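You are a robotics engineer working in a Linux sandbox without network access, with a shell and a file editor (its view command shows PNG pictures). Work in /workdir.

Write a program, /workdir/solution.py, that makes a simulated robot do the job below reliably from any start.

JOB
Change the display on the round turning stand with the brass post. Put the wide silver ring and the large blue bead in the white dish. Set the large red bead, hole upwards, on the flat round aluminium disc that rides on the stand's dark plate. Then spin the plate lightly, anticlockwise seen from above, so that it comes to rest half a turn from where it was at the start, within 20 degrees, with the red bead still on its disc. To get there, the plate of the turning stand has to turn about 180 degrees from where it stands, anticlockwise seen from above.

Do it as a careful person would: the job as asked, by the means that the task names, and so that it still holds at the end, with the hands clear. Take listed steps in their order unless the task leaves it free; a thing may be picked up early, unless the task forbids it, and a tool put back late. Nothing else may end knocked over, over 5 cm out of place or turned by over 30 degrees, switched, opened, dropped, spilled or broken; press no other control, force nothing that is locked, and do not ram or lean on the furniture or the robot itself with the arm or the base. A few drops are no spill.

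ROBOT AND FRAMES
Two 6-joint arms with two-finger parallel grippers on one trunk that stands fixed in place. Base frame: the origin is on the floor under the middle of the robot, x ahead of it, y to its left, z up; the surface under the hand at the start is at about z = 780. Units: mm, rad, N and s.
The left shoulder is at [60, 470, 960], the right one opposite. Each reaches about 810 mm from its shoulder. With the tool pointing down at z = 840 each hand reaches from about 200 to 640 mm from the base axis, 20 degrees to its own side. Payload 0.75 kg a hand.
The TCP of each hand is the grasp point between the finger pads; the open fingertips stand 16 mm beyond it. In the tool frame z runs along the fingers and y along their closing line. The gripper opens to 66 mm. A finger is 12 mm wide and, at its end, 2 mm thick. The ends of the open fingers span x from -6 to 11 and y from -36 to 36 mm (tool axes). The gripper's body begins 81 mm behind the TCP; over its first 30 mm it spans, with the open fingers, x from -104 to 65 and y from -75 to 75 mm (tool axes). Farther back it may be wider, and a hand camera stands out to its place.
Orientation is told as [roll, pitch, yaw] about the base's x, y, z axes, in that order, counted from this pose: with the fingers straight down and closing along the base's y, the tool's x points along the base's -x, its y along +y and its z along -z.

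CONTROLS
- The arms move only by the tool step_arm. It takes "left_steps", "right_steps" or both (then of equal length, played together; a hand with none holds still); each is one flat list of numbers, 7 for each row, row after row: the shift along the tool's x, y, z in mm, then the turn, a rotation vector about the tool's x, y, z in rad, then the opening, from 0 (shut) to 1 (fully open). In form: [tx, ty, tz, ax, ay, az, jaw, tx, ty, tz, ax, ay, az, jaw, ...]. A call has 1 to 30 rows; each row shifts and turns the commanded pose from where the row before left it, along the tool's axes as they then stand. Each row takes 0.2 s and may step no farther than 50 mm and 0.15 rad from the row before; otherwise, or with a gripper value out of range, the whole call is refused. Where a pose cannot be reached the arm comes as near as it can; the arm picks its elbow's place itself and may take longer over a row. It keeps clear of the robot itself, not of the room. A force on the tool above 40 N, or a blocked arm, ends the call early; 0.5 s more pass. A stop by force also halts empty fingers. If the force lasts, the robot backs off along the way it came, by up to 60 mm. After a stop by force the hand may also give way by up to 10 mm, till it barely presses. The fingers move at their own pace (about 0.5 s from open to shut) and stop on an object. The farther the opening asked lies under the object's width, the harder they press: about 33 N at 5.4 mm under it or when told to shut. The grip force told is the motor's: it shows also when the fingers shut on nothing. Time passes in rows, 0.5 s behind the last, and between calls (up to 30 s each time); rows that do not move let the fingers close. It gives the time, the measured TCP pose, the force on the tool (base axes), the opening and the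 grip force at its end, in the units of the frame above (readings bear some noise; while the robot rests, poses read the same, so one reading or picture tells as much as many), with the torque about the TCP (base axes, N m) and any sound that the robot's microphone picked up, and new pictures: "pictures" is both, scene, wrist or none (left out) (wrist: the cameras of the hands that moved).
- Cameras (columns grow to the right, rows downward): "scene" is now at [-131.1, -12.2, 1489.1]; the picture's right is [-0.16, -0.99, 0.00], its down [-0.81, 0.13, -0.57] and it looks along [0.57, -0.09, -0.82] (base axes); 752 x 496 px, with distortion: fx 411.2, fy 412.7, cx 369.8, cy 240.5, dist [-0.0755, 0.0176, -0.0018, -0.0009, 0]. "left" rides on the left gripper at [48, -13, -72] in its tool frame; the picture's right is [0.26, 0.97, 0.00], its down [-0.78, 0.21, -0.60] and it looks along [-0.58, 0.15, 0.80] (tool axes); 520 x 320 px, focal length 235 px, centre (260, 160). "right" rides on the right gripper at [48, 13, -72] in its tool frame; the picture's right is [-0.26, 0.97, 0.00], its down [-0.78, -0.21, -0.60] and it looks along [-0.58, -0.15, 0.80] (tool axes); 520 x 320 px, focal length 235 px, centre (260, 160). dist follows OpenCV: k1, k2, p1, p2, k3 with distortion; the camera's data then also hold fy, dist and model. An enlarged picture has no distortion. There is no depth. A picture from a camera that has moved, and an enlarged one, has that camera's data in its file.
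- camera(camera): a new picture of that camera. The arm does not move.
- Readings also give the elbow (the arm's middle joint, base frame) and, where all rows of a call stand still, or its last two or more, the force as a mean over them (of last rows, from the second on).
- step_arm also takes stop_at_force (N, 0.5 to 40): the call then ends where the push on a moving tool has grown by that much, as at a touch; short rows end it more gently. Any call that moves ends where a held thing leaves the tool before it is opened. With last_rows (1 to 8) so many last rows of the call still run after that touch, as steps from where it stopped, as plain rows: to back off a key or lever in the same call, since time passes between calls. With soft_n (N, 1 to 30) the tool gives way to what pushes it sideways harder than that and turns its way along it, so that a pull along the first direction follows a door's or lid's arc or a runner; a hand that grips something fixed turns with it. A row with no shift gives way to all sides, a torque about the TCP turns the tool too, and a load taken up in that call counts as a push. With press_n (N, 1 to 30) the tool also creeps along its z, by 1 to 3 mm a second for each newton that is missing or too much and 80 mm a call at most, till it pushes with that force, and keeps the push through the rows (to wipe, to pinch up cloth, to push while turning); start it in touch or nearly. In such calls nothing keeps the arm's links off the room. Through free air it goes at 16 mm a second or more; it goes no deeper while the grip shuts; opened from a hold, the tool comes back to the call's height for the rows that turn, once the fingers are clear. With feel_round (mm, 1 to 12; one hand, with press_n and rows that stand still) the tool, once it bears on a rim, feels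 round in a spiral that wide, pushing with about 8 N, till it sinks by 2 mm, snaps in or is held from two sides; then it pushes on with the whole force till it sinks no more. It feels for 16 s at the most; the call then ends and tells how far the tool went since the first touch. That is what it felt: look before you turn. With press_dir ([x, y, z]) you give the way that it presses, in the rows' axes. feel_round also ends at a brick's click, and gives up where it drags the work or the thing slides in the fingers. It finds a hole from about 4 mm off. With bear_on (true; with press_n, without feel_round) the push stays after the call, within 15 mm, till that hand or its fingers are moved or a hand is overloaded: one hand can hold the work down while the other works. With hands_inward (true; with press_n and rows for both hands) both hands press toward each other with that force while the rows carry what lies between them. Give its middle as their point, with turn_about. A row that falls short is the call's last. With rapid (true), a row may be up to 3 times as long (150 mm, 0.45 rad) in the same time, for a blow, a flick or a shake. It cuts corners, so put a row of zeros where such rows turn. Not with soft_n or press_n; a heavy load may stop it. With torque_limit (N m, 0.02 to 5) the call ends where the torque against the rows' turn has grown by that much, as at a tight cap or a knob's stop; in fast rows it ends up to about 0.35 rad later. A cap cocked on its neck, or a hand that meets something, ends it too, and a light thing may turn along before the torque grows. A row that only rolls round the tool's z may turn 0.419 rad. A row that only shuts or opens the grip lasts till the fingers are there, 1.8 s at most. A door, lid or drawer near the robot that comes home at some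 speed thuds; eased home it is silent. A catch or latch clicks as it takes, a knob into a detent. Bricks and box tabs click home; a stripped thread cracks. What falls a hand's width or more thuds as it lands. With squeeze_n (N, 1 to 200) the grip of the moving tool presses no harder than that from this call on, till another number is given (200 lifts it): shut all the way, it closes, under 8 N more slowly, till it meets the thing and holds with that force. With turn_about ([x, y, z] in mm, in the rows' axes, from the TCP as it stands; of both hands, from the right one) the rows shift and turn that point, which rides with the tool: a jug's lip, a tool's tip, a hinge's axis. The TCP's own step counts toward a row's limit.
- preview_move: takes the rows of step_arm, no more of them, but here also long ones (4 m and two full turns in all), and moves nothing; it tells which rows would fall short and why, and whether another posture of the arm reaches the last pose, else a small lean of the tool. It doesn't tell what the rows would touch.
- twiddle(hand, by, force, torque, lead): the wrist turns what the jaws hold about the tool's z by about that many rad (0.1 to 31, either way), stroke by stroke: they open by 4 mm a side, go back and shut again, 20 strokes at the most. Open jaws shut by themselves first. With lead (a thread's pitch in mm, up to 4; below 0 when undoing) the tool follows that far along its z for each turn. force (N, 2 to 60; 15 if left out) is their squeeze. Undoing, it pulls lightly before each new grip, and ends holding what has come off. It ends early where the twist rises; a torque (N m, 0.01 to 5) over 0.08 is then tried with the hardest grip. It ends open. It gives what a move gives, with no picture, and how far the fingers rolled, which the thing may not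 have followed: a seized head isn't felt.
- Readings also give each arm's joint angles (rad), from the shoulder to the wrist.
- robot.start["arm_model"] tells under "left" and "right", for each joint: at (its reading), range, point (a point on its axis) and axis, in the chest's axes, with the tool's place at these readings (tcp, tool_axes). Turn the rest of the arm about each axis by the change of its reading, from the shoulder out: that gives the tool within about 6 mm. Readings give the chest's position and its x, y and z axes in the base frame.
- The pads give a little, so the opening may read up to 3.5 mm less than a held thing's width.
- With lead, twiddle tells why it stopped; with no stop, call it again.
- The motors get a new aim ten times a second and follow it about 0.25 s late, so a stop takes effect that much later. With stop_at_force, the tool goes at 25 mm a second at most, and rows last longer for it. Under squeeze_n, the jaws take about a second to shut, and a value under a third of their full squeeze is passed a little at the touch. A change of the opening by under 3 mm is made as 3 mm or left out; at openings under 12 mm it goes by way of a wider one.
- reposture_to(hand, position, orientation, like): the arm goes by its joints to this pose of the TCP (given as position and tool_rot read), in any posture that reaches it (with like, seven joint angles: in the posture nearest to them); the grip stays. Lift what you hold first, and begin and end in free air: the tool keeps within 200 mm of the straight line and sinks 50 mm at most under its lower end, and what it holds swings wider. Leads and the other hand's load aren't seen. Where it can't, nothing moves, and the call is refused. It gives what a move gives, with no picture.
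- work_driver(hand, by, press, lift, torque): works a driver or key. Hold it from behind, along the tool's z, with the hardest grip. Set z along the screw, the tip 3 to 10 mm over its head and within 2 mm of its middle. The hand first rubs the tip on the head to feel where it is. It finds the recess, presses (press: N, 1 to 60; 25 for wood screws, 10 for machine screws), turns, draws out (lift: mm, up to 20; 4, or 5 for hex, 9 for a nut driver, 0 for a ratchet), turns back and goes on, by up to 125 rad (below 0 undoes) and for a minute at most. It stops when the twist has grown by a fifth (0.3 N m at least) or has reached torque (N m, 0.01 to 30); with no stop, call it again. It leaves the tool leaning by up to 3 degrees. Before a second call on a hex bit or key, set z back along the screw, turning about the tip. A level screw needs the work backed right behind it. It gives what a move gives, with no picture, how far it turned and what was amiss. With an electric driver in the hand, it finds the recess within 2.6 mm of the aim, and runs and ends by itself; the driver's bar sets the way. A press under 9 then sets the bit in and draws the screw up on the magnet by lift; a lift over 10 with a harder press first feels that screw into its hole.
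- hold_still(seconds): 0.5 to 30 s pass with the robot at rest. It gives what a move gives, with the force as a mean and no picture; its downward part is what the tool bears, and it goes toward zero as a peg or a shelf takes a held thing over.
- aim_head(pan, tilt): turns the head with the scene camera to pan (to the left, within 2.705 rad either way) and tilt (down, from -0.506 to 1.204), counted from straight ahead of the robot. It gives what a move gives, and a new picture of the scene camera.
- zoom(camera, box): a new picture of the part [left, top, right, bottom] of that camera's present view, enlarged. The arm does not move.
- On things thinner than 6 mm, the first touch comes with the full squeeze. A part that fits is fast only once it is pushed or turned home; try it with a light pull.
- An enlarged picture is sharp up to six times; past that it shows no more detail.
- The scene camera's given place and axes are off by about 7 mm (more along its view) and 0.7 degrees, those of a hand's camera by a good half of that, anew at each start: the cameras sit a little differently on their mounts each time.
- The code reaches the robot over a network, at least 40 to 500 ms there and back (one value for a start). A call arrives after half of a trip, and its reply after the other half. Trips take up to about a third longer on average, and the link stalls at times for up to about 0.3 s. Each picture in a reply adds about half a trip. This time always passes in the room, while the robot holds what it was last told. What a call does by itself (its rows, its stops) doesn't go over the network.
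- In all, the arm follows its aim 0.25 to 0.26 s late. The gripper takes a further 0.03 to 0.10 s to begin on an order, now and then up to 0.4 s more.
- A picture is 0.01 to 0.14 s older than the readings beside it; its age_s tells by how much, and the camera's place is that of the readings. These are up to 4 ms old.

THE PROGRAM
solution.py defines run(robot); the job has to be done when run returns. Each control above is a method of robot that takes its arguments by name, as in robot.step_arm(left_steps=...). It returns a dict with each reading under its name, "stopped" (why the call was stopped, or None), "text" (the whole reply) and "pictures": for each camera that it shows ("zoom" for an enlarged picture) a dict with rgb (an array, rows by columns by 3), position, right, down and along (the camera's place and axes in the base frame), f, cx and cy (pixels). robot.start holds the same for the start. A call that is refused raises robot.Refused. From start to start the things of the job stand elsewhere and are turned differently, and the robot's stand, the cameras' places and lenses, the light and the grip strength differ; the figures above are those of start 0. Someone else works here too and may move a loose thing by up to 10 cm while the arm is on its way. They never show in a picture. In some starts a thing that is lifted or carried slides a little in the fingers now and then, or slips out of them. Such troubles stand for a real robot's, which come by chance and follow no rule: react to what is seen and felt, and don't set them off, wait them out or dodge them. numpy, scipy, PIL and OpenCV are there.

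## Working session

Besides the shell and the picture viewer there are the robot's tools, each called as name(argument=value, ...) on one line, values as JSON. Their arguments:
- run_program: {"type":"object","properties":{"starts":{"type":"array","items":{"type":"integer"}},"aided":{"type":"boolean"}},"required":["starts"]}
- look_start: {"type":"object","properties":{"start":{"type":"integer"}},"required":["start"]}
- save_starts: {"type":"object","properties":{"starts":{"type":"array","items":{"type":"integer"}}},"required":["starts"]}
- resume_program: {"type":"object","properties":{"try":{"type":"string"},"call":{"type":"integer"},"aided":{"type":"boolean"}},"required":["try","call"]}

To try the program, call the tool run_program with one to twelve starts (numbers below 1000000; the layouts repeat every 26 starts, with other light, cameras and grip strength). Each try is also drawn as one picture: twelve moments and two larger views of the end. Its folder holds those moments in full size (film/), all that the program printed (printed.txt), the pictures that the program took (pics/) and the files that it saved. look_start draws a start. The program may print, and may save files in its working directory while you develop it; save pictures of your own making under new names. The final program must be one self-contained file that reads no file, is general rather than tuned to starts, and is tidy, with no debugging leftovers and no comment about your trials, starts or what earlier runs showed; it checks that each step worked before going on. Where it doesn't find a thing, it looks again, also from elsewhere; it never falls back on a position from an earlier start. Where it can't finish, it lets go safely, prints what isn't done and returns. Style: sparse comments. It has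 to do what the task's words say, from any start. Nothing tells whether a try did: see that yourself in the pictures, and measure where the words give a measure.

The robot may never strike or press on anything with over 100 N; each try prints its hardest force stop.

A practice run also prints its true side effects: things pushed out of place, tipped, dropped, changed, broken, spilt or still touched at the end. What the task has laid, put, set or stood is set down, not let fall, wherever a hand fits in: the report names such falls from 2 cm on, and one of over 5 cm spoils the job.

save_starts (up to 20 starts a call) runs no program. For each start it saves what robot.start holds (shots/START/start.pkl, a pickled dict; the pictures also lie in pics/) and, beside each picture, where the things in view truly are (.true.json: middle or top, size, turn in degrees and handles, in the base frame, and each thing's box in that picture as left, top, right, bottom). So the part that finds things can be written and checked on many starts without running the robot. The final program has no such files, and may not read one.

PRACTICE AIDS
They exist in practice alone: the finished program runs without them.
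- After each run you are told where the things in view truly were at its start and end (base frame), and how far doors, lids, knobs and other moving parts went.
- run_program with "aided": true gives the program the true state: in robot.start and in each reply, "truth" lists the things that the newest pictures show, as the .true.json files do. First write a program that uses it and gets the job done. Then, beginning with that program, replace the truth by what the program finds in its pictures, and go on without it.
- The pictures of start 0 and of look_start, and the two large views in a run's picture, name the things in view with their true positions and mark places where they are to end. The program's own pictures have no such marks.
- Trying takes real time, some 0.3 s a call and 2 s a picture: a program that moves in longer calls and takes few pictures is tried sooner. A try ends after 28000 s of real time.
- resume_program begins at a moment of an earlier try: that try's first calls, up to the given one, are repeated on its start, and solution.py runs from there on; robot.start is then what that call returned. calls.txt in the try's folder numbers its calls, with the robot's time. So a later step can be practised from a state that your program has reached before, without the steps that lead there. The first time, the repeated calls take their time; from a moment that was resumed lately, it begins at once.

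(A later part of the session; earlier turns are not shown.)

```bash
cd /workdir; cat > lib0.py <<'E'
import numpy as np, pickle
from scipy.spatial.transform import Rotation as Rot
R0=np.diag([-1.,1,-1])
def rmat(rpy): return Rot.from_euler('xyz',rpy).as_matrix()@R0
def proj(p,X):
    X=np.atleast_2d(X)-p['position']
    x=X@p['right']/(X@p['along']); y=X@p['down']/(X@p['along'])
    if 'dist' in p:
        k1,k2,p1,p2,k3=p['dist']; r2=x*x+y*y; g=1+k1*r2+k2*r2*r2+k3*r2**3
        x,y=x*g+2*p1*x*y+p2*(r2+2*x*x), y*g+p1*(r2+2*y*y)+2*p2*x*y
    return np.c_[p['cx']+p['f']*x,p['cy']+p.get('fy',p['f'])*y]
def rows_to(p0,Ra,p1,Rb,jaw,step=30,turn=0.12,n=None):
    rv=Rot.from_matrix(Ra.T@Rb).as_rotvec()
    n=n or max(1,int(np.ceil(max(np.linalg.norm(p1-p0)/step,np.linalg.norm(rv)/turn))))
    out=[];R=Ra
    for i in range(n):
        out+=list(R.T@(p1-p0)/n)+list(rv/n)+[jaw]
        R=R@Rot.from_rotvec(rv/n).as_matrix()
    return [float(v) for v in out]
E
cat lib0.py > solution.py; cat >> solution.py <<'E'
def show(r,h):
    print(r['clock'],r[h+'_position'],r[h+'_tool_rot'],r[h+'_contact_force'],r[h+'_opening'],r[h+'_finger_force'],r['stopped'])
def run(robot):
    s=robot.start
    print(s.keys())
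    T={t['name']:t for t in s['truth']} if isinstance(s['truth'],list) else s['truth']
    print(type(s['truth']), str(s['truth'])[:300])
    c=np.array([360,0,830.])
    u=proj(s['pictures']['scene'],c)[0]
    r=robot.zoom(camera='scene',box=[u[0]-63,u[1]-42,u[0]+63,u[1]+42])
    print(r['text']); print({k:v for k,v in r['pictures']['zoom'].items() if k!='rgb'}, r['pictures']['zoom']['rgb'].shape)
    r=robot.zoom(camera='scene',box=[u[0]-200,u[1]-190,u[0]+60,u[1]+60])
    print({k:v for k,v in r['pictures']['zoom'].items() if k!='rgb'}, r['pictures']['zoom']['rgb'].shape)
    h='left'
    for i in range(3):
        r=robot.step_arm(left_steps=[0,0,0,0,0,0,1]); show(r,h)
    print(r['text'])
    for d in [(10,0,0),(-10,0,0),(0,10,0),(0,-10,0),(0,0,10),(0,0,-10),(1,0,0),(1,0,0),(1,0,0),(1,0,0),(0,0,1),(0,0,1),(0,0,1),(0,0,1)]:
        r=robot.step_arm(left_steps=list(d)+[0,0,0,1]); print(d); show(r,h)
    r=robot.step_arm(right_steps=[0,0,-30,0,0,0,1]+[0,-40,0,0,0,0,1]*3); show(r,'right')
    p=np.array(r['left_position']);R=rmat(r['left_tool_rot'])
    r=robot.step_arm(left_steps=rows_to(p,R,np.array([340,20,960.]),R0,1),pictures='both'); show(r,h)
    r=robot.zoom(camera='left',box=[130,0,390,160])
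    r=robot.step_arm(left_steps=[0,0,0,0,0,0,0.5],pictures='wrist'); show(r,h)
    r=robot.step_arm(left_steps=[0,0,0,0,0,0,0],pictures='wrist'); show(r,h)
    print(r['text'])
    u=proj(s['pictures']['scene'],np.array([340,20,990.]))[0]
    r=robot.zoom(camera='scene',box=[u[0]-120,u[1]-120,u[0]+120,u[1]+120])
E
```

```text
(no output)
```

run_program(starts=[0], aided=true)

```text
start 0: the program ran to its end; ended at 18 s after 25 calls; force stops 0; side effects: none; picture: runs/003_start0/film.png
truly, at the start (base frame, mm): wide silver ring middle [397.0, 33.0, 815.0], turned 145.0 degrees; trinket dish middle [385.0, 229.0, 792.0], turned -16.0 degrees; large blue ceramic bead middle [416.0, -17.0, 819.0], turned -19.0 degrees; large red ceramic bead middle [308.0, -96.0, 787.0], turned 121.0 degrees; aluminium pendant blank middle [321.0, 24.0, 813.0], turned 33.0 degrees; plate of the turning stand middle [360.0, 0.0, 813.0], turned to -0.0 degrees (shut 0.0, open 360.0); turning display stand middle [360.0, 0.0, 790.0], turned -90.0 degrees; start key of the UV lamp middle [565.0, 125.0, 869.0], slid to -0.0 (shut 0.0, open 2.0); tray of the UV lamp middle [565.0, 165.0, 802.0], slid to 0.0 (shut 0.0, open 92.0); UV resin lamp middle [595.0, 165.0, 824.0], turned -90.0 degrees; mould of pink resin gel middle [505.0, 300.0, 788.0], turned -90.0 degrees; silver flower link middle [559.0, -202.0, 789.0], turned -114.0 degrees; silver flower link middle [558.0, -215.0, 787.0], turned -48.0 degrees; spool of rust brown waxed thread middle [610.0, -255.0, 805.0], turned -90.0 degrees; bead box middle [630.0, -300.0, 805.0], turned -90.0 degrees; lever of the embossing press middle [577.0, 452.0, 1015.0], turned to -0.0 degrees (shut 0.0,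 open 76.0)
truly, at the end (base frame, mm): wide silver ring middle [397.0, 33.0, 815.0], turned 145.0 degrees; trinket dish middle [385.0, 229.0, 792.0], turned -16.0 degrees; large blue ceramic bead middle [416.0, -17.0, 819.0], turned -19.0 degrees; large red ceramic bead middle [308.0, -96.0, 787.0], turned 121.0 degrees; aluminium pendant blank middle [321.0, 24.0, 813.0], turned 33.0 degrees; plate of the turning stand middle [360.0, 0.0, 813.0], turned to -0.0 degrees (shut 0.0, open 360.0); turning display stand middle [360.0, 0.0, 790.0], turned -90.0 degrees; start key of the UV lamp middle [565.0, 125.0, 869.0], slid to -0.0 (shut 0.0, open 2.0); tray of the UV lamp middle [565.0, 165.0, 802.0], slid to 0.0 (shut 0.0, open 92.0); UV resin lamp middle [595.0, 165.0, 824.0], turned -90.0 degrees; pink thread end middle [501.0, -237.0, 784.0]; silver flower link middle [561.0, -193.0, 787.0], turned -10.0 degrees; peacock blue pearl middle [554.0, -302.0, 789.0], turned 163.0 degrees; silver moon charm middle [558.0, -247.0, 789.0], turned 5.0 degrees; silver moon charm middle [557.0, -253.0, 787.0], turned -40.0 degrees; silver flower link middle [559.0, -202.0, 789.0], turned -114.0 degrees
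truly, parts that move: plate of the turning stand turns from 0 (shut) to 360 (open) degrees: -0 at the start, -0 to -0 on the way, -0 at the end; start key of the UV lamp slides from 0 (shut) to 2 (open) mm: -0 at the start, -0 to -0 on the way, -0 at the end; tray of the UV lamp slides from 0 (shut) to 92 (open) mm: 0 at the start, 0 to 0 on the way, 0 at the end; lever of the embossing press turns from 0 (shut) to 76 (open) degrees: -0 at the start, -0 to -0 on the way, -0 at the end
 1.0]]
head pan, tilt: [-0.159, 0.958]
(10, 0, 0)
3.2 [324.8, 121.7, 991.1] [0.023, 0.017, -0.002] [12.0, -15.1, 3.8] 65.9 0.1 None
(-10, 0, 0)
4.0 [330.3, 121.6, 996.3] [0.012, 0.009, -0.002] [-4.8, 6.8, -7.1] 65.9 0.2 None
(0, 10, 0)
4.8 [332.2, 129.4, 990.0] [0.024, 0.019, 0.0] [11.3, -15.8, 2.1] 65.9 0.0 None
(0, -10, 0)
5.5 [332.1, 123.6, 997.9] [0.007, 0.005, -0.002] [-7.2, 8.3, -6.0] 65.9 0.1 None
(0, 0, 10)
6.3 [332.8, 122.7, 993.5] [0.002, 0.0, -0.002] [4.6, -4.6, 5.7] 65.9 0.0 None
(0, 0, -10)
7.0 [332.1, 123.4, 997.9] [0.007, 0.005, -0.002] [-5.4, 9.5, -5.7] 65.9 0.0 None
(1, 0, 0)
7.8 [332.0, 123.4, 998.1] [0.007, 0.005, -0.002] [-5.4, 7.6, -5.4] 65.9 0.1 None
(1, 0, 0)
8.6 [331.4, 122.7, 998.3] [0.007, 0.005, -0.002] [-1.1, 3.2, -2.1] 65.9 0.1 None
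(1, 0, 0)
9.3 [330.5, 122.0, 998.3] [0.007, 0.005, -0.002] [-0.2, 1.7, -2.0] 65.9 0.1 None
(1, 0, 0)
10.1 [330.0, 121.7, 998.3] [0.007, 0.005, -0.002] [6.0, -6.6, 2.5] 65.9 0.0 None
(0, 0, 1)
10.9 [329.9, 121.6, 998.1] [0.007, 0.005, -0.002] [6.5, -6.2, 2.8] 65.9 0.0 None
(0, 0, 1)
11.7 [329.7, 122.0, 997.4] [0.009, 0.005, -0.002] [6.0, -7.4, 5.0] 65.9 0.0 None
(0, 0, 1)
12.4 [329.5, 122.2, 996.6] [0.009, 0.007, -0.002] [7.3, -7.5, 4.6] 65.9 0.1 None
(0, 0, 1)
13.2 [329.6, 122.0, 996.5] [0.007, 0.005, -0.002] [6.0, -7.4, 5.2] 65.9 0.1 None
14.6 [327.7, -257.8, 1067.2] [-0.014, 0.019, 0.004] [11.2, 8.6, 6.4] 65.9 0.1 None
15.9 [339.7, 23.7, 962.2] [-0.005, -0.002, 0.0] [-11.3, 18.2, -5.0] 65.9 0.0 None
17.0 [339.7, 22.5, 961.8] [-0.002, 0.0, 0.0] [-12.2, 19.8, -6.1] 33.0 0.1 None
18.0 [339.4, 22.3, 961.8] [-0.004, 0.0, 0.0] [-4.8, 7.6, 0.7] 0.0 25.7 None
clock: 18.0
left_position: [339.4, 22.3, 961.8]
left_tool_rot: [-0.004, 0.0, 0.0]
left_contact_force: [-4.8, 7.6, 0.7]
left_mean force: [-7.22, 12.53, -2.06]
left_moment: [0.21, 0.03, -0.04]
left_opening: 0.0
left_finger_force: 25.7
left_joint angles: [1.012, 0.642, 0.0, 0.939, 0.003, 1.559, 1.011]
left_elbow: [180.9, 276.8, 1165.0]
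right_position: [327.3, -259.7, 1066.4]
right_tool_rot: [-0.014, 0.021, 0.0]
right_contact_force: [10.3, 8.4, 5.3]
right_mean force: [9.61, 8.9, 4.95]
right_moment: [-0.3, 0.18, -0.06]
right_opening: 65.9
right_finger_force: 0.1
right_joint angles: [0.665, -0.047, 0.0, 1.606, 0.002, 1.609, 0.665]
right_elbow: [96.1, -441.8, 1261.8]
left joints allow a turn about the tool's z of: [4.014, -1.92]
chest position: [0.1, 0.1, 959.9]
chest axes: [[1.0, 0.0, 0.0], [0.0, 1.0, 0.0], [0.0, 0.0, 1.0]]
head pan, tilt: [-0.159, 0.958]
```

```bash
cd /workdir; ls -R runs/003_start0 | head -60; head -50 runs/003_start0/printed.txt | cut -c1-400; cat runs/003_start0/calls.txt | head -8
```

```text
runs/003_start0:
calls.txt
film
film.png
pics
printed.txt
solution.py

runs/003_start0/film:
00_0s.png
01_0s.png
02_6s.png
03_6s.png
04_6s.png
05_11s.png
06_11s.png
07_16s.png
08_16s.png
09_16s.png
10_18s.png
11_18s.png

runs/003_start0/pics:
000_left.json
000_left.png
000_right.json
000_right.png
000_scene.json
000_scene.png
001_zoom.json
001_zoom.png
002_zoom.json
002_zoom.png
023_left.json
023_left.png
023_scene.json
023_scene.png
024_zoom.json
024_zoom.png
025_left.json
025_left.png
026_left.json
026_left.png
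027_zoom.json
027_zoom.png
dict_keys(['stopped', 'text', 'clock', 'left_position', 'left_tool_rot', 'left_contact_force', 'left_moment', 'left_opening', 'left_finger_force', 'left_joint angles', 'left_elbow', 'right_position', 'right_tool_rot', 'right_contact_force', 'right_moment', 'right_opening', 'right_finger_force', 'right_joint angles', 'right_elbow', 'chest position', 'chest axes', 'head pan, tilt', 'truth', 'picture
<class 'list'> [{'name': 'wide silver ring', 'centre': [397.0, 33.0, 815.0], 'size': [29.0, 28.0, 6.0], 'yaw': 145.0, 'tilt': 0, 'foot_top_z': [812.0, 818.0]}, {'name': 'trinket dish', 'centre': [385.0, 229.0, 792.0], 'size': [110.0, 110.0, 24.0], 'yaw': -16.0, 'tilt': 0, 'foot_top_z': [780.0, 804.0]}, {'name': 'l
5.90 times; it has an f, cx and cy of its own
{'position': array([-131.1,  -12.2, 1489.1]), 'right': array([-0.1586, -0.9873,  0.    ]), 'down': array([-0.8081,  0.1298, -0.5745]), 'along': array([ 0.5673, -0.0911, -0.8185]), 'f': 2427.4, 'cx': 644.9, 'cy': 297.8, 'age_s': 0.08} (497, 752, 3)
{'position': array([-131.1,  -12.2, 1489.1]), 'right': array([-0.1586, -0.9873,  0.    ]), 'down': array([-0.8081,  0.1298, -0.5745]), 'along': array([ 0.5673, -0.0911, -0.8185]), 'f': 791.8, 'cx': 606.7, 'cy': 394.6, 'age_s': 0.104} (497, 752, 3)
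0.9 [332.3, 121.8, 998.8] [0.009, 0.007, -0.002] [0.7, 0.1, 1.7] 65.9 0.1 None
1.7 [332.3, 121.8, 998.8] [0.009, 0.007, -0.002] [1.5, -1.0, 0.9] 65.9 0.1 None
2.5 [332.3, 121.8, 998.8] [0.009, 0.007, -0.002] [0.1, -1.1, 0.6] 65.9 0.0 None
clock: 2.5
left_position: [332.3, 121.8, 998.8]
left_tool_rot: [0.009, 0.007, -0.002]
left_contact_force: [0.1, -1.1, 0.6]
left_mean force: [0.36, -0.71, 0.83]
left_moment: [0.15, 0.15, -0.01]
left_opening: 65.9
left_finger_force: 0.0
left_joint angles: [0.908, 0.302, 0.0, 1.37, 0.0, 1.482, 0.904]
left_elbow: [149.9, 355.2, 1229.1]
right_position: [325.3, -140.7, 1040.3]
right_tool_rot: [-0.007, 0.007, 0.002]
right_contact_force: [-1.6, -1.2, -0.1]
right_mean force: [-1.0, -0.85, -0.78]
right_moment: [0.05, -0.08, -0.02]
right_opening: 65.9
right_finger_force: 0.0
right_joint angles: [0.892, 0.225, 0.0, 1.344, 0.002, 1.585, 0.89]
right_elbow: [137.9, -373.0, 1238.8]
left joints allow a turn about the tool's z of: [3.84, -2.094]
chest position: [0.1, 0.1, 959.9]
chest axes: [[1.0, 0.0, 0.0], [0.0, 1.0, 0.0], [0.0, 0.0, 1.0]]
head pan, tilt: [-0.159, 0.958]
(10, 0, 0)
3.2 [324.8, 121.7, 991.1] [0.023, 0.017, -0.002] [12.0, -15.1, 3.8] 65.9 0.1 None
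(-10, 0, 0)
4.0 [330.3, 121.6, 996.3] [0.012, 0.009, -0.002] [-4.8, 6.8, -7.1] 65.9 0.2 None
(0, 10, 0)
4.8 [332.2, 129.4, 990.0] [0.024, 0.019, 0.0] [11.3, -15.8, 2.1] 65.9 0.0 None
(0, -10, 0)
5.5 [332.1, 123.6, 997.9] [0.007, 0.005, -0.002] [-7.2, 8.3, -6.0] 65.9 0.1 None
(0, 0, 10)
6.3 [332.8, 122.7, 993.5] [0.002, 0.0, -0.002] [4.6, -4.6, 5.7] 65.9 0.0 None
(0, 0, -10)
7.0 [332.1, 123.4, 997.9] [0.007, 0.005, -0.002] [-5.4, 9.5, -5.7] 65.9 0.0 None
(1, 0, 0)
7.8 [332.0, 123.4, 998.1] [0.007, 0.005, -0.002] [-5.4, 7.6, -5.4] 65.9 0.1 None
(1, 0, 0)
8.6 [331.4, 122.7, 998.3] [0.007, 0.005, -0.002] [-1.1, 3.2, -2.1] 65.9 0.1 None
(1, 0, 0)
9.3 [330.5, 122.0, 998.3] [0.007, 0.005, -0.002] [-0.2, 1.7, -2.0] 65.9 0.1 None
(1, 0, 0)
1 0.1 s zoom
2 0.1 s zoom
3 0.9 s step_arm
4 1.7 s step_arm
5 2.5 s step_arm
6 3.2 s step_arm
7 4.0 s step_arm
8 4.8 s step_arm
```

View /workdir/runs/003_start0/pics/001_zoom.png

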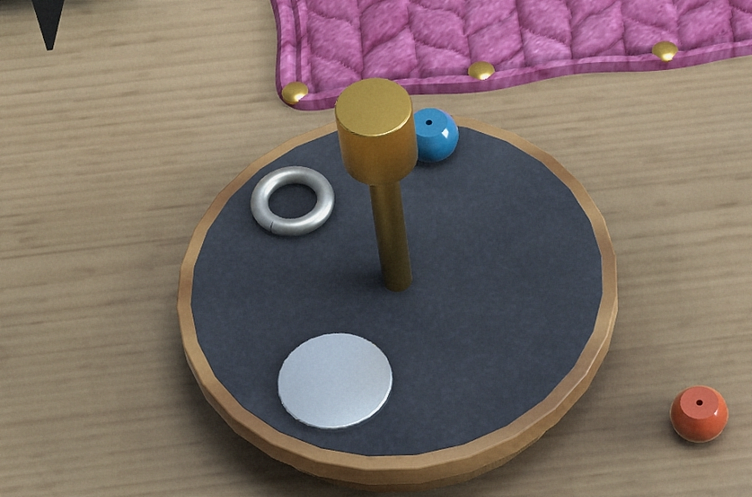

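```bash
cd /workdir; cat > mont.py <<'E'
import sys
from PIL import Image, ImageDraw
def mont(files,out,cols=2,w=None):
    ims=[Image.open(f).convert('RGB') for f in files]
    if w: ims=[i.resize((w,int(i.height*w/i.width)),Image.LANCZOS) for i in ims]
    W=max(i.width for i in ims);H=max(i.height for i in ims)
    m=Image.new('RGB',(W*cols,H*((len(ims)+cols-1)//cols)))
    for k,i in enumerate(ims):
        m.paste(i,((k%cols)*W,(k//cols)*H)); ImageDraw.Draw(m).text(((k%cols)*W+3,(k//cols)*H+3),'/'.join(files[k].split('/')[-3::2]),fill=(255,255,0))
    m.save(out)
if __name__=='__main__':
    mont(sys.argv[4:],sys.argv[1],int(sys.argv[2]),int(sys.argv[3]) or None)
E
cd runs/003_start0/pics; python3 /workdir/mont.py /workdir/pics/a.png 2 0 023_left.png 024_zoom.png 025_left.png 026_left.png; python3 /workdir/mont.py /workdir/pics/b.png 2 0 002_zoom.png 027_zoom.png; cat 024_zoom.json
```

```text
{"position": [291.4, 11.1, 1033.5], "right": [-0.2562, 0.9666, -0.0054], "down": [0.7744, 0.2086, 0.5973], "along": [0.5786, 0.1489, -0.8019], "f": 469.8, "cx": 260.0, "cy": 320.0, "age_s": 0.103}
```

View /workdir/pics/a.png

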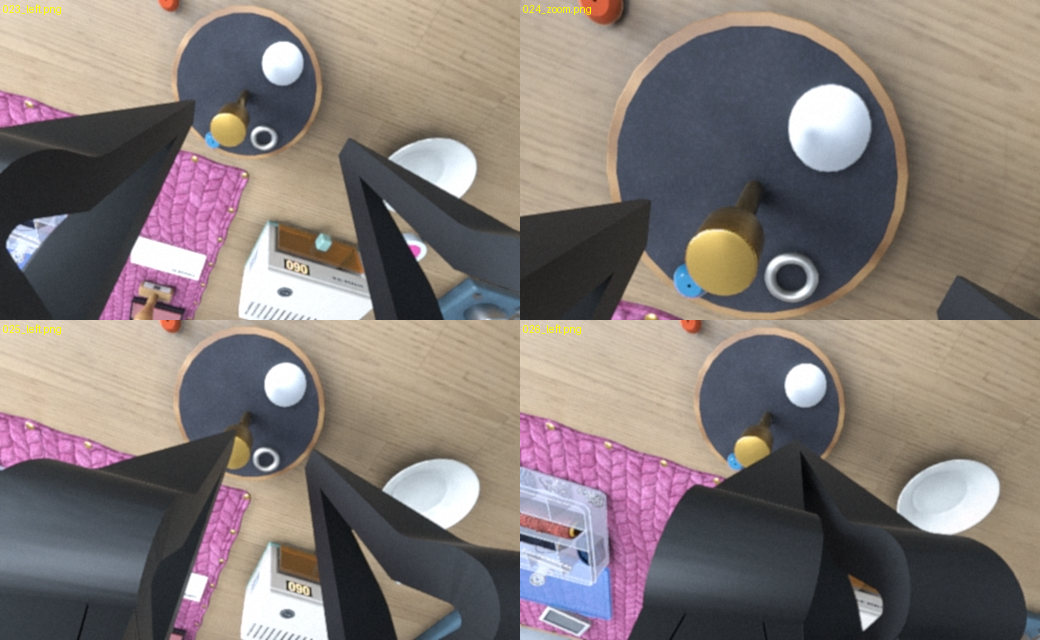

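View /workdir/pics/b.png

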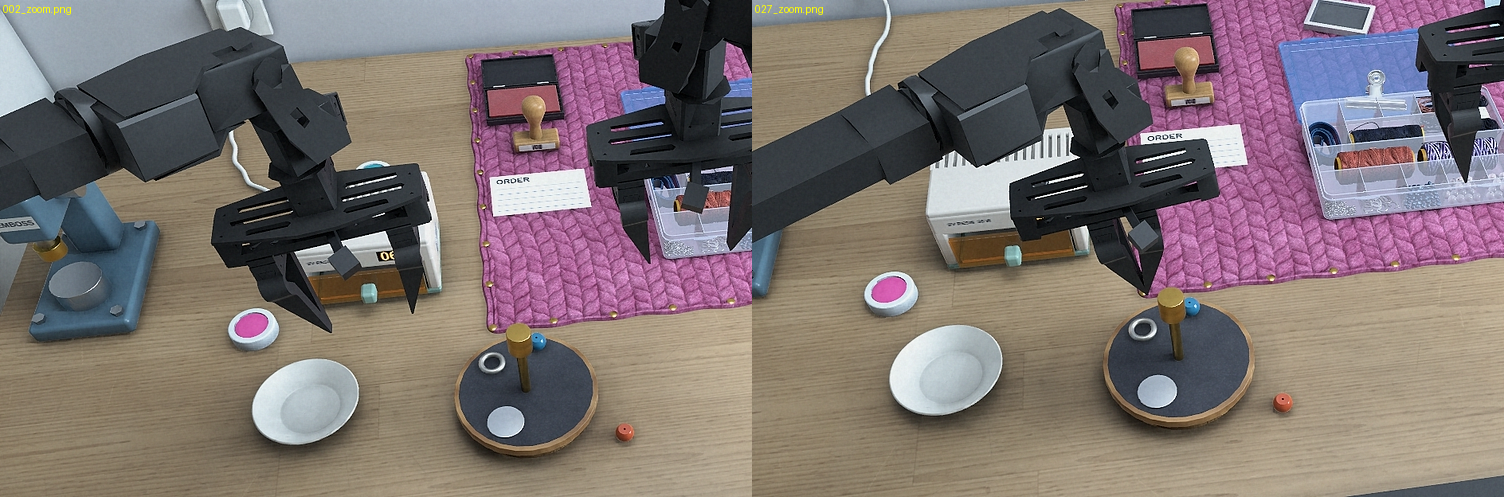

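```bash
cd /workdir; cat >> lib0.py <<'E'
J6=[0,1,3,4,5,6]
class Kin:
    def __init__(s,m,chest):
        s.at=np.array(m['at'])[J6]; s.pt=np.array(m['point'])[J6]+chest; a=np.array(m['axis'])[J6]; s.ax=a/np.linalg.norm(a,axis=1)[:,None]
        s.rng=np.array(m['range'])[J6]; s.tcp=np.array(m['tcp'])+chest; s.R=Rot.from_matrix(np.array(m['tool_axes']).T).as_matrix()
    def fk(s,q,jac=False):
        R=np.eye(3);t=np.zeros(3);A=[];P=[]
        for a,p,d in zip(s.ax,s.pt,q-s.at):
            A.append(R@a);P.append(R@p+t)
            r=Rot.from_rotvec(a*d).as_matrix(); t=t+R@(p-r@p); R=R@r
        p=R@s.tcp+t
        if jac:
            A=np.array(A);P=np.array(P)
            return p,R@s.R,np.r_[np.cross(A,p-P).T,A.T]
        return p,R@s.R
    def ik(s,p,R,q):
        q=q.copy()
        for i in range(40):
            a,B,J=s.fk(q,True); e=np.r_[p-a,200*Rot.from_matrix(R@B.T).as_rotvec()]
            if np.abs(e).max()<1e-3: break
            J[3:]*=200; d=np.linalg.solve(J.T@J+1*np.eye(6),J.T@e); q+=d*min(1,0.4/np.abs(d).max())
        return q
class Arm:
    def __init__(s,robot,h):
        s.rb=robot;s.h=h;st=robot.start
        s.k=Kin(st['arm_model'][h],np.array(st['chest position']))
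        s.p=np.array(st[h+'_position']);s.R=rmat(st[h+'_tool_rot']);s.jaw=1;s.r=st;s.log=[]
    def q(s): return np.array(s.r[s.h+'_joint angles'])[J6]
    def pose(s): return np.array(s.r[s.h+'_position']),rmat(s.r[s.h+'_tool_rot'])
    def go(s,p,R,jaw=None,n=None,wait=0,**kw):
        if jaw is not None: s.jaw=jaw
        p=np.array(p,float)
        rows=rows_to(s.p,s.R,p,R,s.jaw,n=n)+[0,0,0,0,0,0,s.jaw]*wait
        s.r=s.rb.step_arm(**{s.h+'_steps':rows},**kw); s.p=p;s.R=R
        s.log.append(dict(p=p,R=R,qc=s.k.ik(p,R,s.q()),q=s.q(),r={k:v for k,v in s.r.items() if k not in('truth',)}))
        return s.r
def zoom_at(robot,pic,X,half,cam='scene'):
    u=proj(pic,X)[0]; H,W=pic['rgb'].shape[:2]; hh=half*H/W
    u=np.clip(u,[half,hh],[W-half,H-hh])
    return robot.zoom(camera=cam,box=[float(u[0]-half),float(u[1]-hh),float(u[0]+half),float(u[1]+hh)])
def Rz(a): return Rot.from_rotvec([0,0,a]).as_matrix()
def Ry(a): return Rot.from_rotvec([0,a,0]).as_matrix()
def Rx(a): return Rot.from_rotvec([a,0,0]).as_matrix()
E
cat lib0.py > solution.py; cat >> solution.py <<'E'
def run(robot):
    np.set_printoptions(precision=4,suppress=True,linewidth=200)
    s=robot.start; sc=s['pictures']['scene']
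    L=Arm(robot,'left');Rr=Arm(robot,'right')
    r=robot.preview_move(left_steps=[10,0,0,0,0,0,1]); print(r)
    r=robot.preview_move(left_steps=[-500,0,0,0,0,0,1]); print(r)
    Rr.go([300,-300,1050],R0)
    out=[]
    for yaw,pitch,jaw in [(0,-0.7,1),(1.57,0,1),(1.57,0,0.4),(-1.57,0,1)]:
        R=Rz(yaw)@R0 if pitch==0 else Ry(pitch)@R0
        if pitch==0: R=Ry(-0.7)@R
        L.go([400,130,980],R,jaw,wait=2)
        p,R=L.pose()
        r=zoom_at(robot,sc,p-R[:,2]*60,95); out.append((p,R,r['pictures']['zoom']))
    L.go([340,60,960],R0,1,wait=2)
    rng=np.random.default_rng(0)
    for i in range(60):
        d=rng.normal(size=3)*[25,25,12]*(1 if i<30 else 0.2); w=rng.normal(size=3)*0.1*(1 if i<30 else 0.2)
        L.go(np.array([330,60,975])+d,Rot.from_rotvec(w).as_matrix()@R0,wait=i%3)
        l=L.log[-1]; print(i,l['qc']-L.log[-2]['qc'],l['q']-l['qc'])
    pickle.dump((out,L.log),open('e2.pkl','wb'))
E
```

```text
(no output)
```

run_program(starts=[0])

```text
start 0: the program ran to its end; ended at 88 s after 72 calls; force stops 0; side effects: none; picture: runs/004_start0/film.png
truly, at the start (base frame, mm): wide silver ring middle [397.0, 33.0, 815.0], turned 145.0 degrees; trinket dish middle [385.0, 229.0, 792.0], turned -16.0 degrees; large blue ceramic bead middle [416.0, -17.0, 819.0], turned -19.0 degrees; large red ceramic bead middle [308.0, -96.0, 787.0], turned 121.0 degrees; aluminium pendant blank middle [321.0, 24.0, 813.0], turned 33.0 degrees; plate of the turning stand middle [360.0, 0.0, 813.0], turned to -0.0 degrees (shut 0.0, open 360.0); turning display stand middle [360.0, 0.0, 790.0], turned -90.0 degrees; start key of the UV lamp middle [565.0, 125.0, 869.0], slid to -0.0 (shut 0.0, open 2.0); tray of the UV lamp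 middle [565.0, 165.0, 802.0], slid to 0.0 (shut 0.0, open 92.0); UV resin lamp middle [595.0, 165.0, 824.0], turned -90.0 degrees; mould of pink resin gel middle [505.0, 300.0, 788.0], turned -90.0 degrees; silver flower link middle [559.0, -202.0, 789.0], turned -114.0 degrees; silver flower link middle [558.0, -215.0, 787.0], turned -48.0 degrees; spool of rust brown waxed thread middle [610.0, -255.0, 805.0], turned -90.0 degrees; bead box middle [630.0, -300.0, 805.0], turned -90.0 degrees; lever of the embossing press middle [577.0, 452.0, 1015.0], turned to -0.0 degrees (shut 0.0, open 76.0)
truly, at the end (base frame, mm): wide silver ring middle [397.0, 33.0, 815.0], turned 145.0 degrees; trinket dish middle [385.0, 229.0, 792.0], turned -16.0 degrees; large blue ceramic bead middle [416.0, -17.0, 819.0], turned -19.0 degrees; large red ceramic bead middle [308.0, -96.0, 787.0], turned 121.0 degrees; aluminium pendant blank middle [321.0, 24.0, 813.0], turned 33.0 degrees; plate of the turning stand middle [360.0, 0.0, 813.0], turned to -0.0 degrees (shut 0.0, open 360.0); turning display stand middle [360.0, 0.0, 790.0], turned -90.0 degrees; start key of the UV lamp middle [565.0, 125.0, 869.0], slid to -0.0 (shut 0.0, open 2.0); tray of the UV lamp middle [565.0, 165.0, 802.0], slid to 0.0 (shut 0.0, open 92.0); UV resin lamp middle [595.0, 165.0, 824.0], turned -90.0 degrees; mould of pink resin gel middle [505.0, 300.0, 788.0], turned -90.0 degrees; silver flower link middle [558.0, -215.0, 787.0], turned -48.0 degrees; silver flower link middle [559.0, -202.0, 789.0], turned -114.0 degrees; silver flower link middle [572.0, -194.0, 788.0], turned -42.0 degrees; spool of rust brown waxed thread middle [610.0, -255.0, 805.0], turned -90.0 degrees; brass bangle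 middle [330.0, -600.0, 784.0], turned -90.0 degrees
truly, parts that move: plate of the turning stand turns from 0 (shut) to 360 (open) degrees: -0 at the start, -0 to -0 on the way, -0 at the end; start key of the UV lamp slides from 0 (shut) to 2 (open) mm: -0 at the start, -0 to -0 on the way, -0 at the end; tray of the UV lamp slides from 0 (shut) to 92 (open) mm: 0 at the start, 0 to 0 on the way, 0 at the end; lever of the embossing press turns from 0 (shut) to 76 (open) degrees: -0 at the start, -0 to -0 on the way, -0 at the end
61  0.002  -0.0119  0.0032]
36 [ 0.0278  0.08   -0.1301 -0.0254  0.0929 -0.0238] [-0.004  -0.0197  0.0192  0.0035 -0.0098  0.0031]
37 [-0.0164 -0.0418  0.0658  0.0369 -0.0405  0.0198] [ 0.0034  0.0221  0.0024 -0.0054 -0.0012  0.0043]
38 [-0.0061 -0.0062  0.0119  0.0346 -0.0512  0.0257] [ 0.0045  0.0263 -0.0076 -0.002   0.0079  0.0006]
39 [ 0.0395 -0.0332  0.0636 -0.0793 -0.0679 -0.0061] [-0.002   0.0265 -0.0071  0.0043  0.0049  0.0057]
40 [-0.0574  0.0597 -0.12    0.0775  0.1214 -0.038 ] [ 0.0014 -0.0172  0.0138 -0.0002 -0.0086  0.0027]
41 [ 0.0045 -0.0872  0.1513 -0.0173 -0.0939 -0.0009] [-0.0031  0.0279 -0.0065  0.005   0.0064  0.0026]
42 [ 0.0228  0.0905 -0.1568 -0.0378  0.0911  0.0301] [-0.0029 -0.0206  0.0203  0.0038 -0.0108 -0.0015]
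43 [-0.0053 -0.0926  0.1632  0.0076 -0.0969 -0.0148] [ 0.0004  0.0231 -0.0029  0.0022  0.0022  0.0024]
44 [ 0.0055  0.0335 -0.0546 -0.0088  0.0217 -0.0035] [-0.0021 -0.0085  0.0097  0.002  -0.0035  0.0048]
45 [-0.0334  0.0148 -0.0226  0.0211 -0.0065 -0.0196] [ 0.0033 -0.0143  0.0084 -0.003   0.003   0.0034]
46 [ 0.0359  0.0487 -0.0764 -0.0074  0.0896  0.0292] [-0.0026 -0.013   0.0077  0.0003 -0.0015 -0.0019]
47 [ 0.0055 -0.0358  0.0724 -0.0113 -0.0751 -0.0054] [-0.0032  0.0209 -0.0037  0.0026  0.0026  0.0036]
48 [-0.0221 -0.0318  0.0379  0.046  -0.0131  0.0079] [ 0.004   0.0237  0.0004 -0.0034 -0.0023 -0.0003]
49 [ 0.0247  0.0051 -0.0155 -0.0514  0.0189  0.0318] [-0.0017  0.0186  0.0069  0.     -0.0032  0.0029]
50 [-0.0484 -0.0174  0.023   0.0731 -0.0558 -0.0744] [ 0.0026  0.022  -0.0021 -0.0001 -0.0004  0.0073]
51 [ 0.0416  0.0551 -0.0876 -0.0574  0.095   0.0398] [-0.0039 -0.0191  0.0155  0.0063 -0.0134  0.0004]
52 [-0.0064  0.0148 -0.0322 -0.0065  0.0075 -0.0027] [ 0.0025 -0.0149  0.0097  0.0047 -0.0029  0.0031]
53 [ 0.0073 -0.0642  0.1107  0.0028 -0.0619  0.0196] [-0.0008  0.0214  0.002  -0.0001 -0.004   0.0005]
54 [-0.0189  0.0452 -0.0744  0.018   0.045  -0.0325] [ 0.0021 -0.0188  0.0183 -0.004  -0.0121 -0.    ]
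55 [ 0.0121  0.0206 -0.0359  0.0032  0.0209  0.011 ] [-0.001  -0.0164  0.0122 -0.0042 -0.0069 -0.004 ]
56 [ 0.0003 -0.0394  0.0611 -0.0073 -0.0617  0.0122] [-0.0013  0.021  -0.0009  0.0001  0.0007 -0.0002]
57 [-0.0219  0.0026  0.0071  0.0119  0.0046 -0.0282] [ 0.0006  0.0185  0.     -0.0017 -0.0058  0.002 ]
58 [ 0.0133  0.0413 -0.0577 -0.0424  0.0711 -0.001 ] [-0.0016 -0.0159  0.0087  0.0047 -0.007   0.003 ]
59 [-0.0109 -0.0049 -0.0016  0.041  -0.0096  0.0243] [ 0.0023 -0.009   0.0033 -0.0023  0.0006  0.0008]
```

```bash
cd /workdir; head -3 runs/004_start0/printed.txt | cut -c1-900; ls runs/004_start0 runs/004_start0/pics; cd runs/004_start0/pics;  python3 /workdir/mont.py /workdir/pics/a.png 2 0 *zoom.png; sed -n 3,38p ../printed.txt
```

```text
{'stopped': None, 'text': 'every row is in reach', 'every row is in reach': '', 'pictures': {}}
{'stopped': None, 'text': 'left hand would fall short: row 1 (row 1: the arm is stretched; short by 341.0 mm and 0.0 rad; no clear posture reaches the last pose from here)', 'left hand would fall short': 'row 1 (row 1: the arm is stretched; short by 341.0 mm and 0.0 rad; no clear posture reaches the last pose from here)', 'pictures': {}}
0 [ 0.0358 -0.0269 -0.0304 -0.0513  0.0385  0.0752] [-0.0036  0.0164  0.0199  0.0037 -0.0145 -0.0022]
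runs/004_start0:
calls.txt
e2.pkl
film
film.png
pics
printed.txt
solution.py

runs/004_start0/pics:
000_left.json
000_left.png
000_right.json
000_right.png
000_scene.json
000_scene.png
005_zoom.json
005_zoom.png
008_zoom.json
008_zoom.png
010_zoom.json
010_zoom.png
013_zoom.json
013_zoom.png
0 [ 0.0358 -0.0269 -0.0304 -0.0513  0.0385  0.0752] [-0.0036  0.0164  0.0199  0.0037 -0.0145 -0.0022]
1 [-0.1134 -0.0982  0.2174  0.0831 -0.238  -0.1564] [ 0.0029  0.0186  0.0025 -0.0014 -0.0015  0.0072]
2 [ 0.2113 -0.0474  0.0916 -0.0467  0.0033  0.187 ] [ 0.0025  0.023  -0.0011 -0.0067 -0.0068  0.0092]
3 [-0.1112  0.1454 -0.2711 -0.1137  0.2969 -0.0416] [ 0.0037 -0.0195  0.0201  0.004  -0.0157  0.0067]
4 [-0.0523 -0.0325  0.0735  0.1452 -0.2238 -0.0751] [ 0.004   0.016  -0.0065 -0.0072  0.0041  0.0068]
5 [ 0.0995  0.043  -0.0962 -0.0242  0.2124  0.1165] [-0.0015 -0.013   0.0058 -0.002  -0.0024  0.0023]
6 [ 0.0503  0.0292 -0.0748 -0.1665  0.0758  0.1643] [-0.0008 -0.0122  0.0056  0.0005 -0.0032 -0.0001]
7 [-0.2369  0.0197 -0.0175  0.311  -0.0312 -0.1912] [ 0.0041 -0.018   0.0161 -0.0065 -0.007   0.0092]
8 [-0.0111 -0.1308  0.2078 -0.0584 -0.2285 -0.1536] [ 0.0022  0.0219 -0.0007  0.0029  0.0015  0.0027]
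9 [ 0.2497 -0.0271  0.0411 -0.2167  0.0827  0.1473] [-0.0045  0.0239 -0.0068  0.0046 -0.0062  0.0014]
10 [-0.0768  0.1553 -0.3097  0.1927  0.1262 -0.0525] [ 0.0023 -0.0123  0.0039 -0.0081 -0.0014  0.002 ]
11 [-0.1935 -0.1928  0.3696  0.1004 -0.3134 -0.1354] [-0.0012  0.0205  0.0023 -0.0015 -0.004   0.0043]
12 [ 0.1356  0.122  -0.2495 -0.1397  0.1414  0.1946] [-0.0058 -0.0215  0.0219  0.0053 -0.0144 -0.0032]
13 [-0.0391 -0.1845  0.3471 -0.0024 -0.0882 -0.2433] [ 0.0023  0.025  -0.0073  0.0037  0.0028  0.008 ]
14 [ 0.16    0.1451 -0.2336 -0.1327  0.2503  0.4474] [ 0.0003 -0.0171  0.0114 -0.0046 -0.0065  0.0007]
15 [-0.1527 -0.1112  0.2086  0.1836 -0.2333 -0.2385] [ 0.007   0.0261 -0.0072 -0.0102  0.0068  0.0092]
16 [ 0.0244  0.156  -0.2036  0.0575  0.0047  0.0111] [-0.0034 -0.0179  0.0155 -0.0028 -0.0049  0.0011]
17 [ 0.0723 -0.0282 -0.0436 -0.1198  0.0148  0.058 ] [ 0.0013  0.0113  0.003  -0.0019  0.0023  0.0021]
18 [ 0.062  -0.0919  0.1965 -0.0131  0.0482  0.0222] [-0.0037  0.0232 -0.0055  0.0012 -0.0089  0.0008]
19 [-0.1183  0.3536 -0.6693  0.0474  0.4151 -0.0169] [ 0.0016 -0.0124  0.0098 -0.0012 -0.007   0.0028]
20 [-0.0708 -0.3348  0.6204  0.0502 -0.5071 -0.2891] [ 0.0044  0.0254 -0.0035 -0.0044  0.0031  0.0049]
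21 [ 0.1664 -0.0729  0.1377 -0.1313 -0.0888  0.3005] [-0.0049  0.0233 -0.0053  0.0028  0.003  -0.0077]
22 [-0.153   0.2265 -0.3791  0.102   0.4578 -0.0757] [ 0.0011 -0.0182  0.0148 -0.0031 -0.0078  0.0001]
23 [ 0.1478 -0.2138  0.3168 -0.0437 -0.2134  0.0676] [-0.0057  0.0205 -0.004   0.0026  0.0026 -0.0066]
24 [-0.0468  0.1877 -0.2054 -0.0788 -0.0853  0.0358] [ 0.0031 -0.0152  0.0114  0.0025  0.004  -0.0033]
25 [-0.0248 -0.0665  0.0648  0.0969  0.009  -0.2976] [ 0.0049  0.0233 -0.0024 -0.0084 -0.005   0.0082]
26 [-0.0834 -0.0351  0.0891  0.1717 -0.1618 -0.0144] [ 0.0032  0.0235 -0.0045 -0.0082  0.0038  0.0087]
27 [ 0.111   0.0718 -0.2562 -0.1926  0.3344  0.0469] [-0.0028 -0.0163  0.0158  0.0055 -0.0096 -0.0003]
28 [-0.1473  0.0851 -0.1088  0.0582  0.0843  0.0415] [ 0.0005 -0.0144  0.0136 -0.0027 -0.0089 -0.0018]
29 [ 0.1872 -0.0325  0.1698 -0.2889 -0.2048  0.1516] [-0.0027  0.0131  0.0018  0.0052 -0.0031 -0.0034]
30 [-0.0555 -0.0326 -0.026   0.2157  0.0562 -0.0492] [ 0.0038  0.0247  0.0128 -0.0095 -0.0103  0.0038]
31 [-0.0022 -0.0586  0.0978 -0.0221 -0.0605 -0.0359] [ 0.002   0.0242 -0.002   0.0027  0.0012  0.0036]
32 [-0.0004  0.0739 -0.1153 -0.0122  0.0843  0.0131] [ 0.0014 -0.0206  0.0233  0.0019 -0.0161  0.0005]
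33 [ 0.0021 -0.0588  0.0991  0.0188 -0.0813  0.0285] [-0.0007  0.0292 -0.0078 -0.006   0.0072 -0.003 ]
34 [-0.0158  0.0306 -0.0565  0.0269  0.0266 -0.0058] [ 0.0011 -0.0024  0.0137 -0.0019 -0.0054  0.0028]
35 [-0.0037 -0.0247  0.0476 -0.0159  0.0114 -0.0184] [ 0.0008  0.0202  0.0061  0.002  -0.0119  0.0032]
```

View /workdir/pics/a.png

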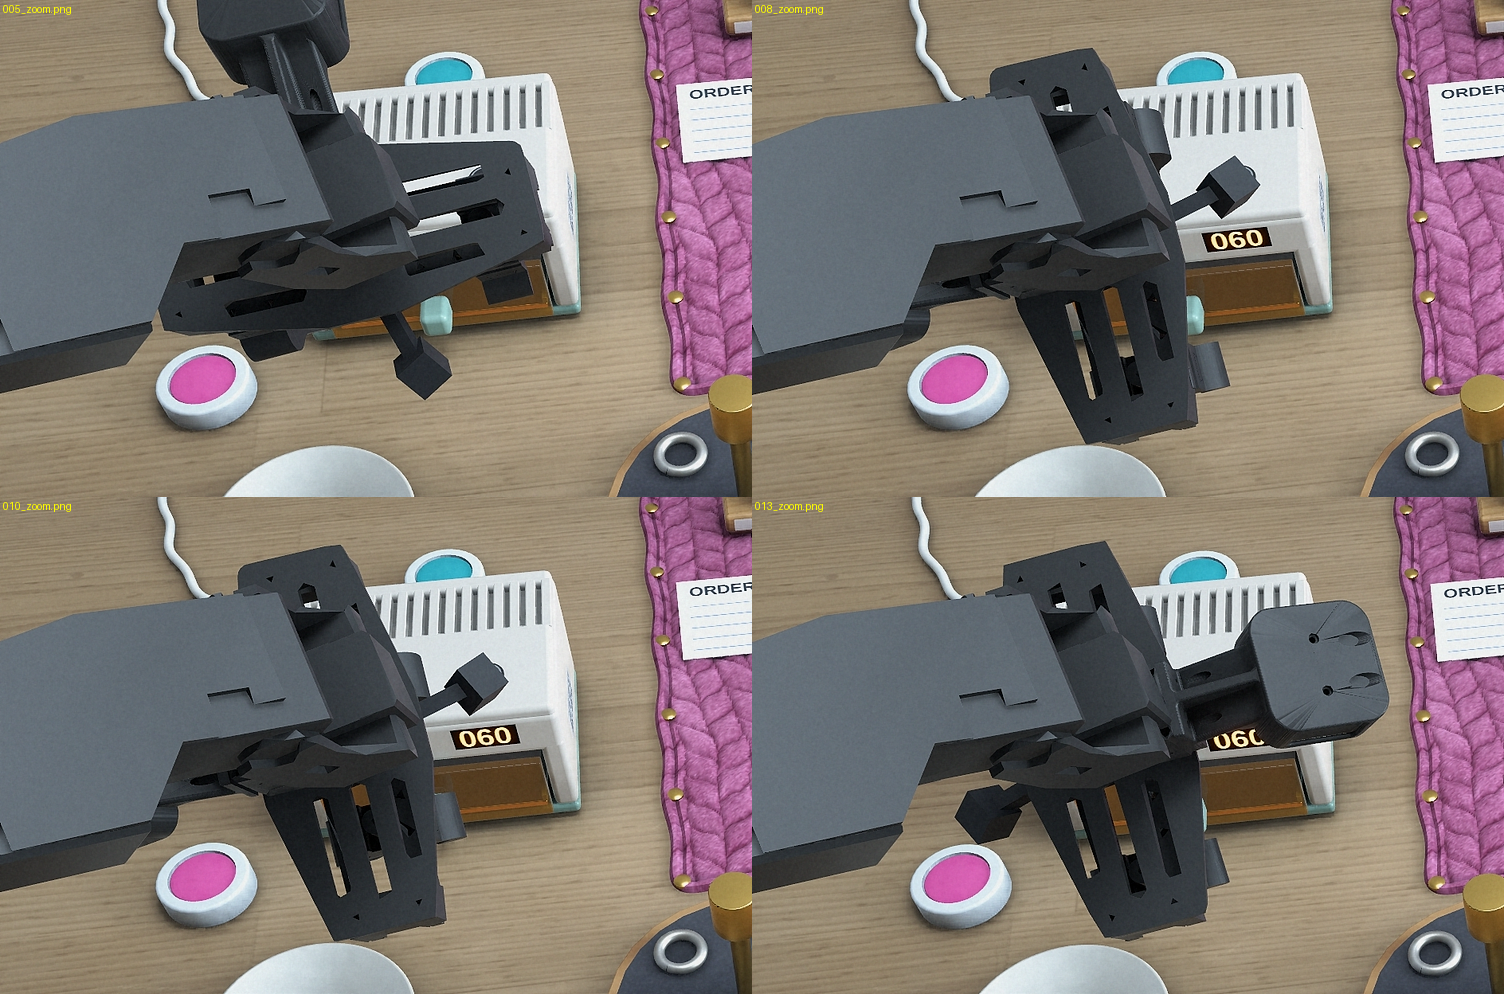

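```bash
cd /workdir; cat lib0.py > solution.py; cat >> solution.py <<'E'
def run(robot):
    np.set_printoptions(precision=4,suppress=True,linewidth=200)
    s=robot.start; sc=s['pictures']['scene']
    L=Arm(robot,'left');Rr=Arm(robot,'right')
    Rr.go([300,-300,1050],R0)
    out=[]
    for yaw,jaw in [(0,1),(0,0.5),(1.57,0.5),(-1.57,0.5)]:
        R=Ry(0.8)@Rz(yaw)@R0
        L.go([230,130,960],R,jaw,wait=2)
        p,R=L.pose()
        r=zoom_at(robot,sc,p-R[:,2]*50,115); out.append((p,R,r['pictures']['zoom']))
    L.go([340,60,960],R0,1,wait=2)
    for d in [(0,0,30),(0,0,-30),(30,0,0),(-30,0,0),(0,0,5),(0,0,5),(0,0,5),(0,0,-5),(0,0,-5),(0,0,-5),(0,0,-5)]:
        L.go(L.p+d,R0); print(d,np.array(L.r['left_position'])-L.p,L.log[-1]['q']-L.log[-1]['qc'])
        for t in (0.5,0.5,1,3):
            r=robot.hold_still(seconds=t); print('    ',t,np.array(r['left_position'])-L.p,np.array(r['left_joint angles'])[J6]-L.log[-1]['qc'],r['left_mean force'])
    pickle.dump((out,L.log),open('e2.pkl','wb'))
E
```

```text
(no output)
```

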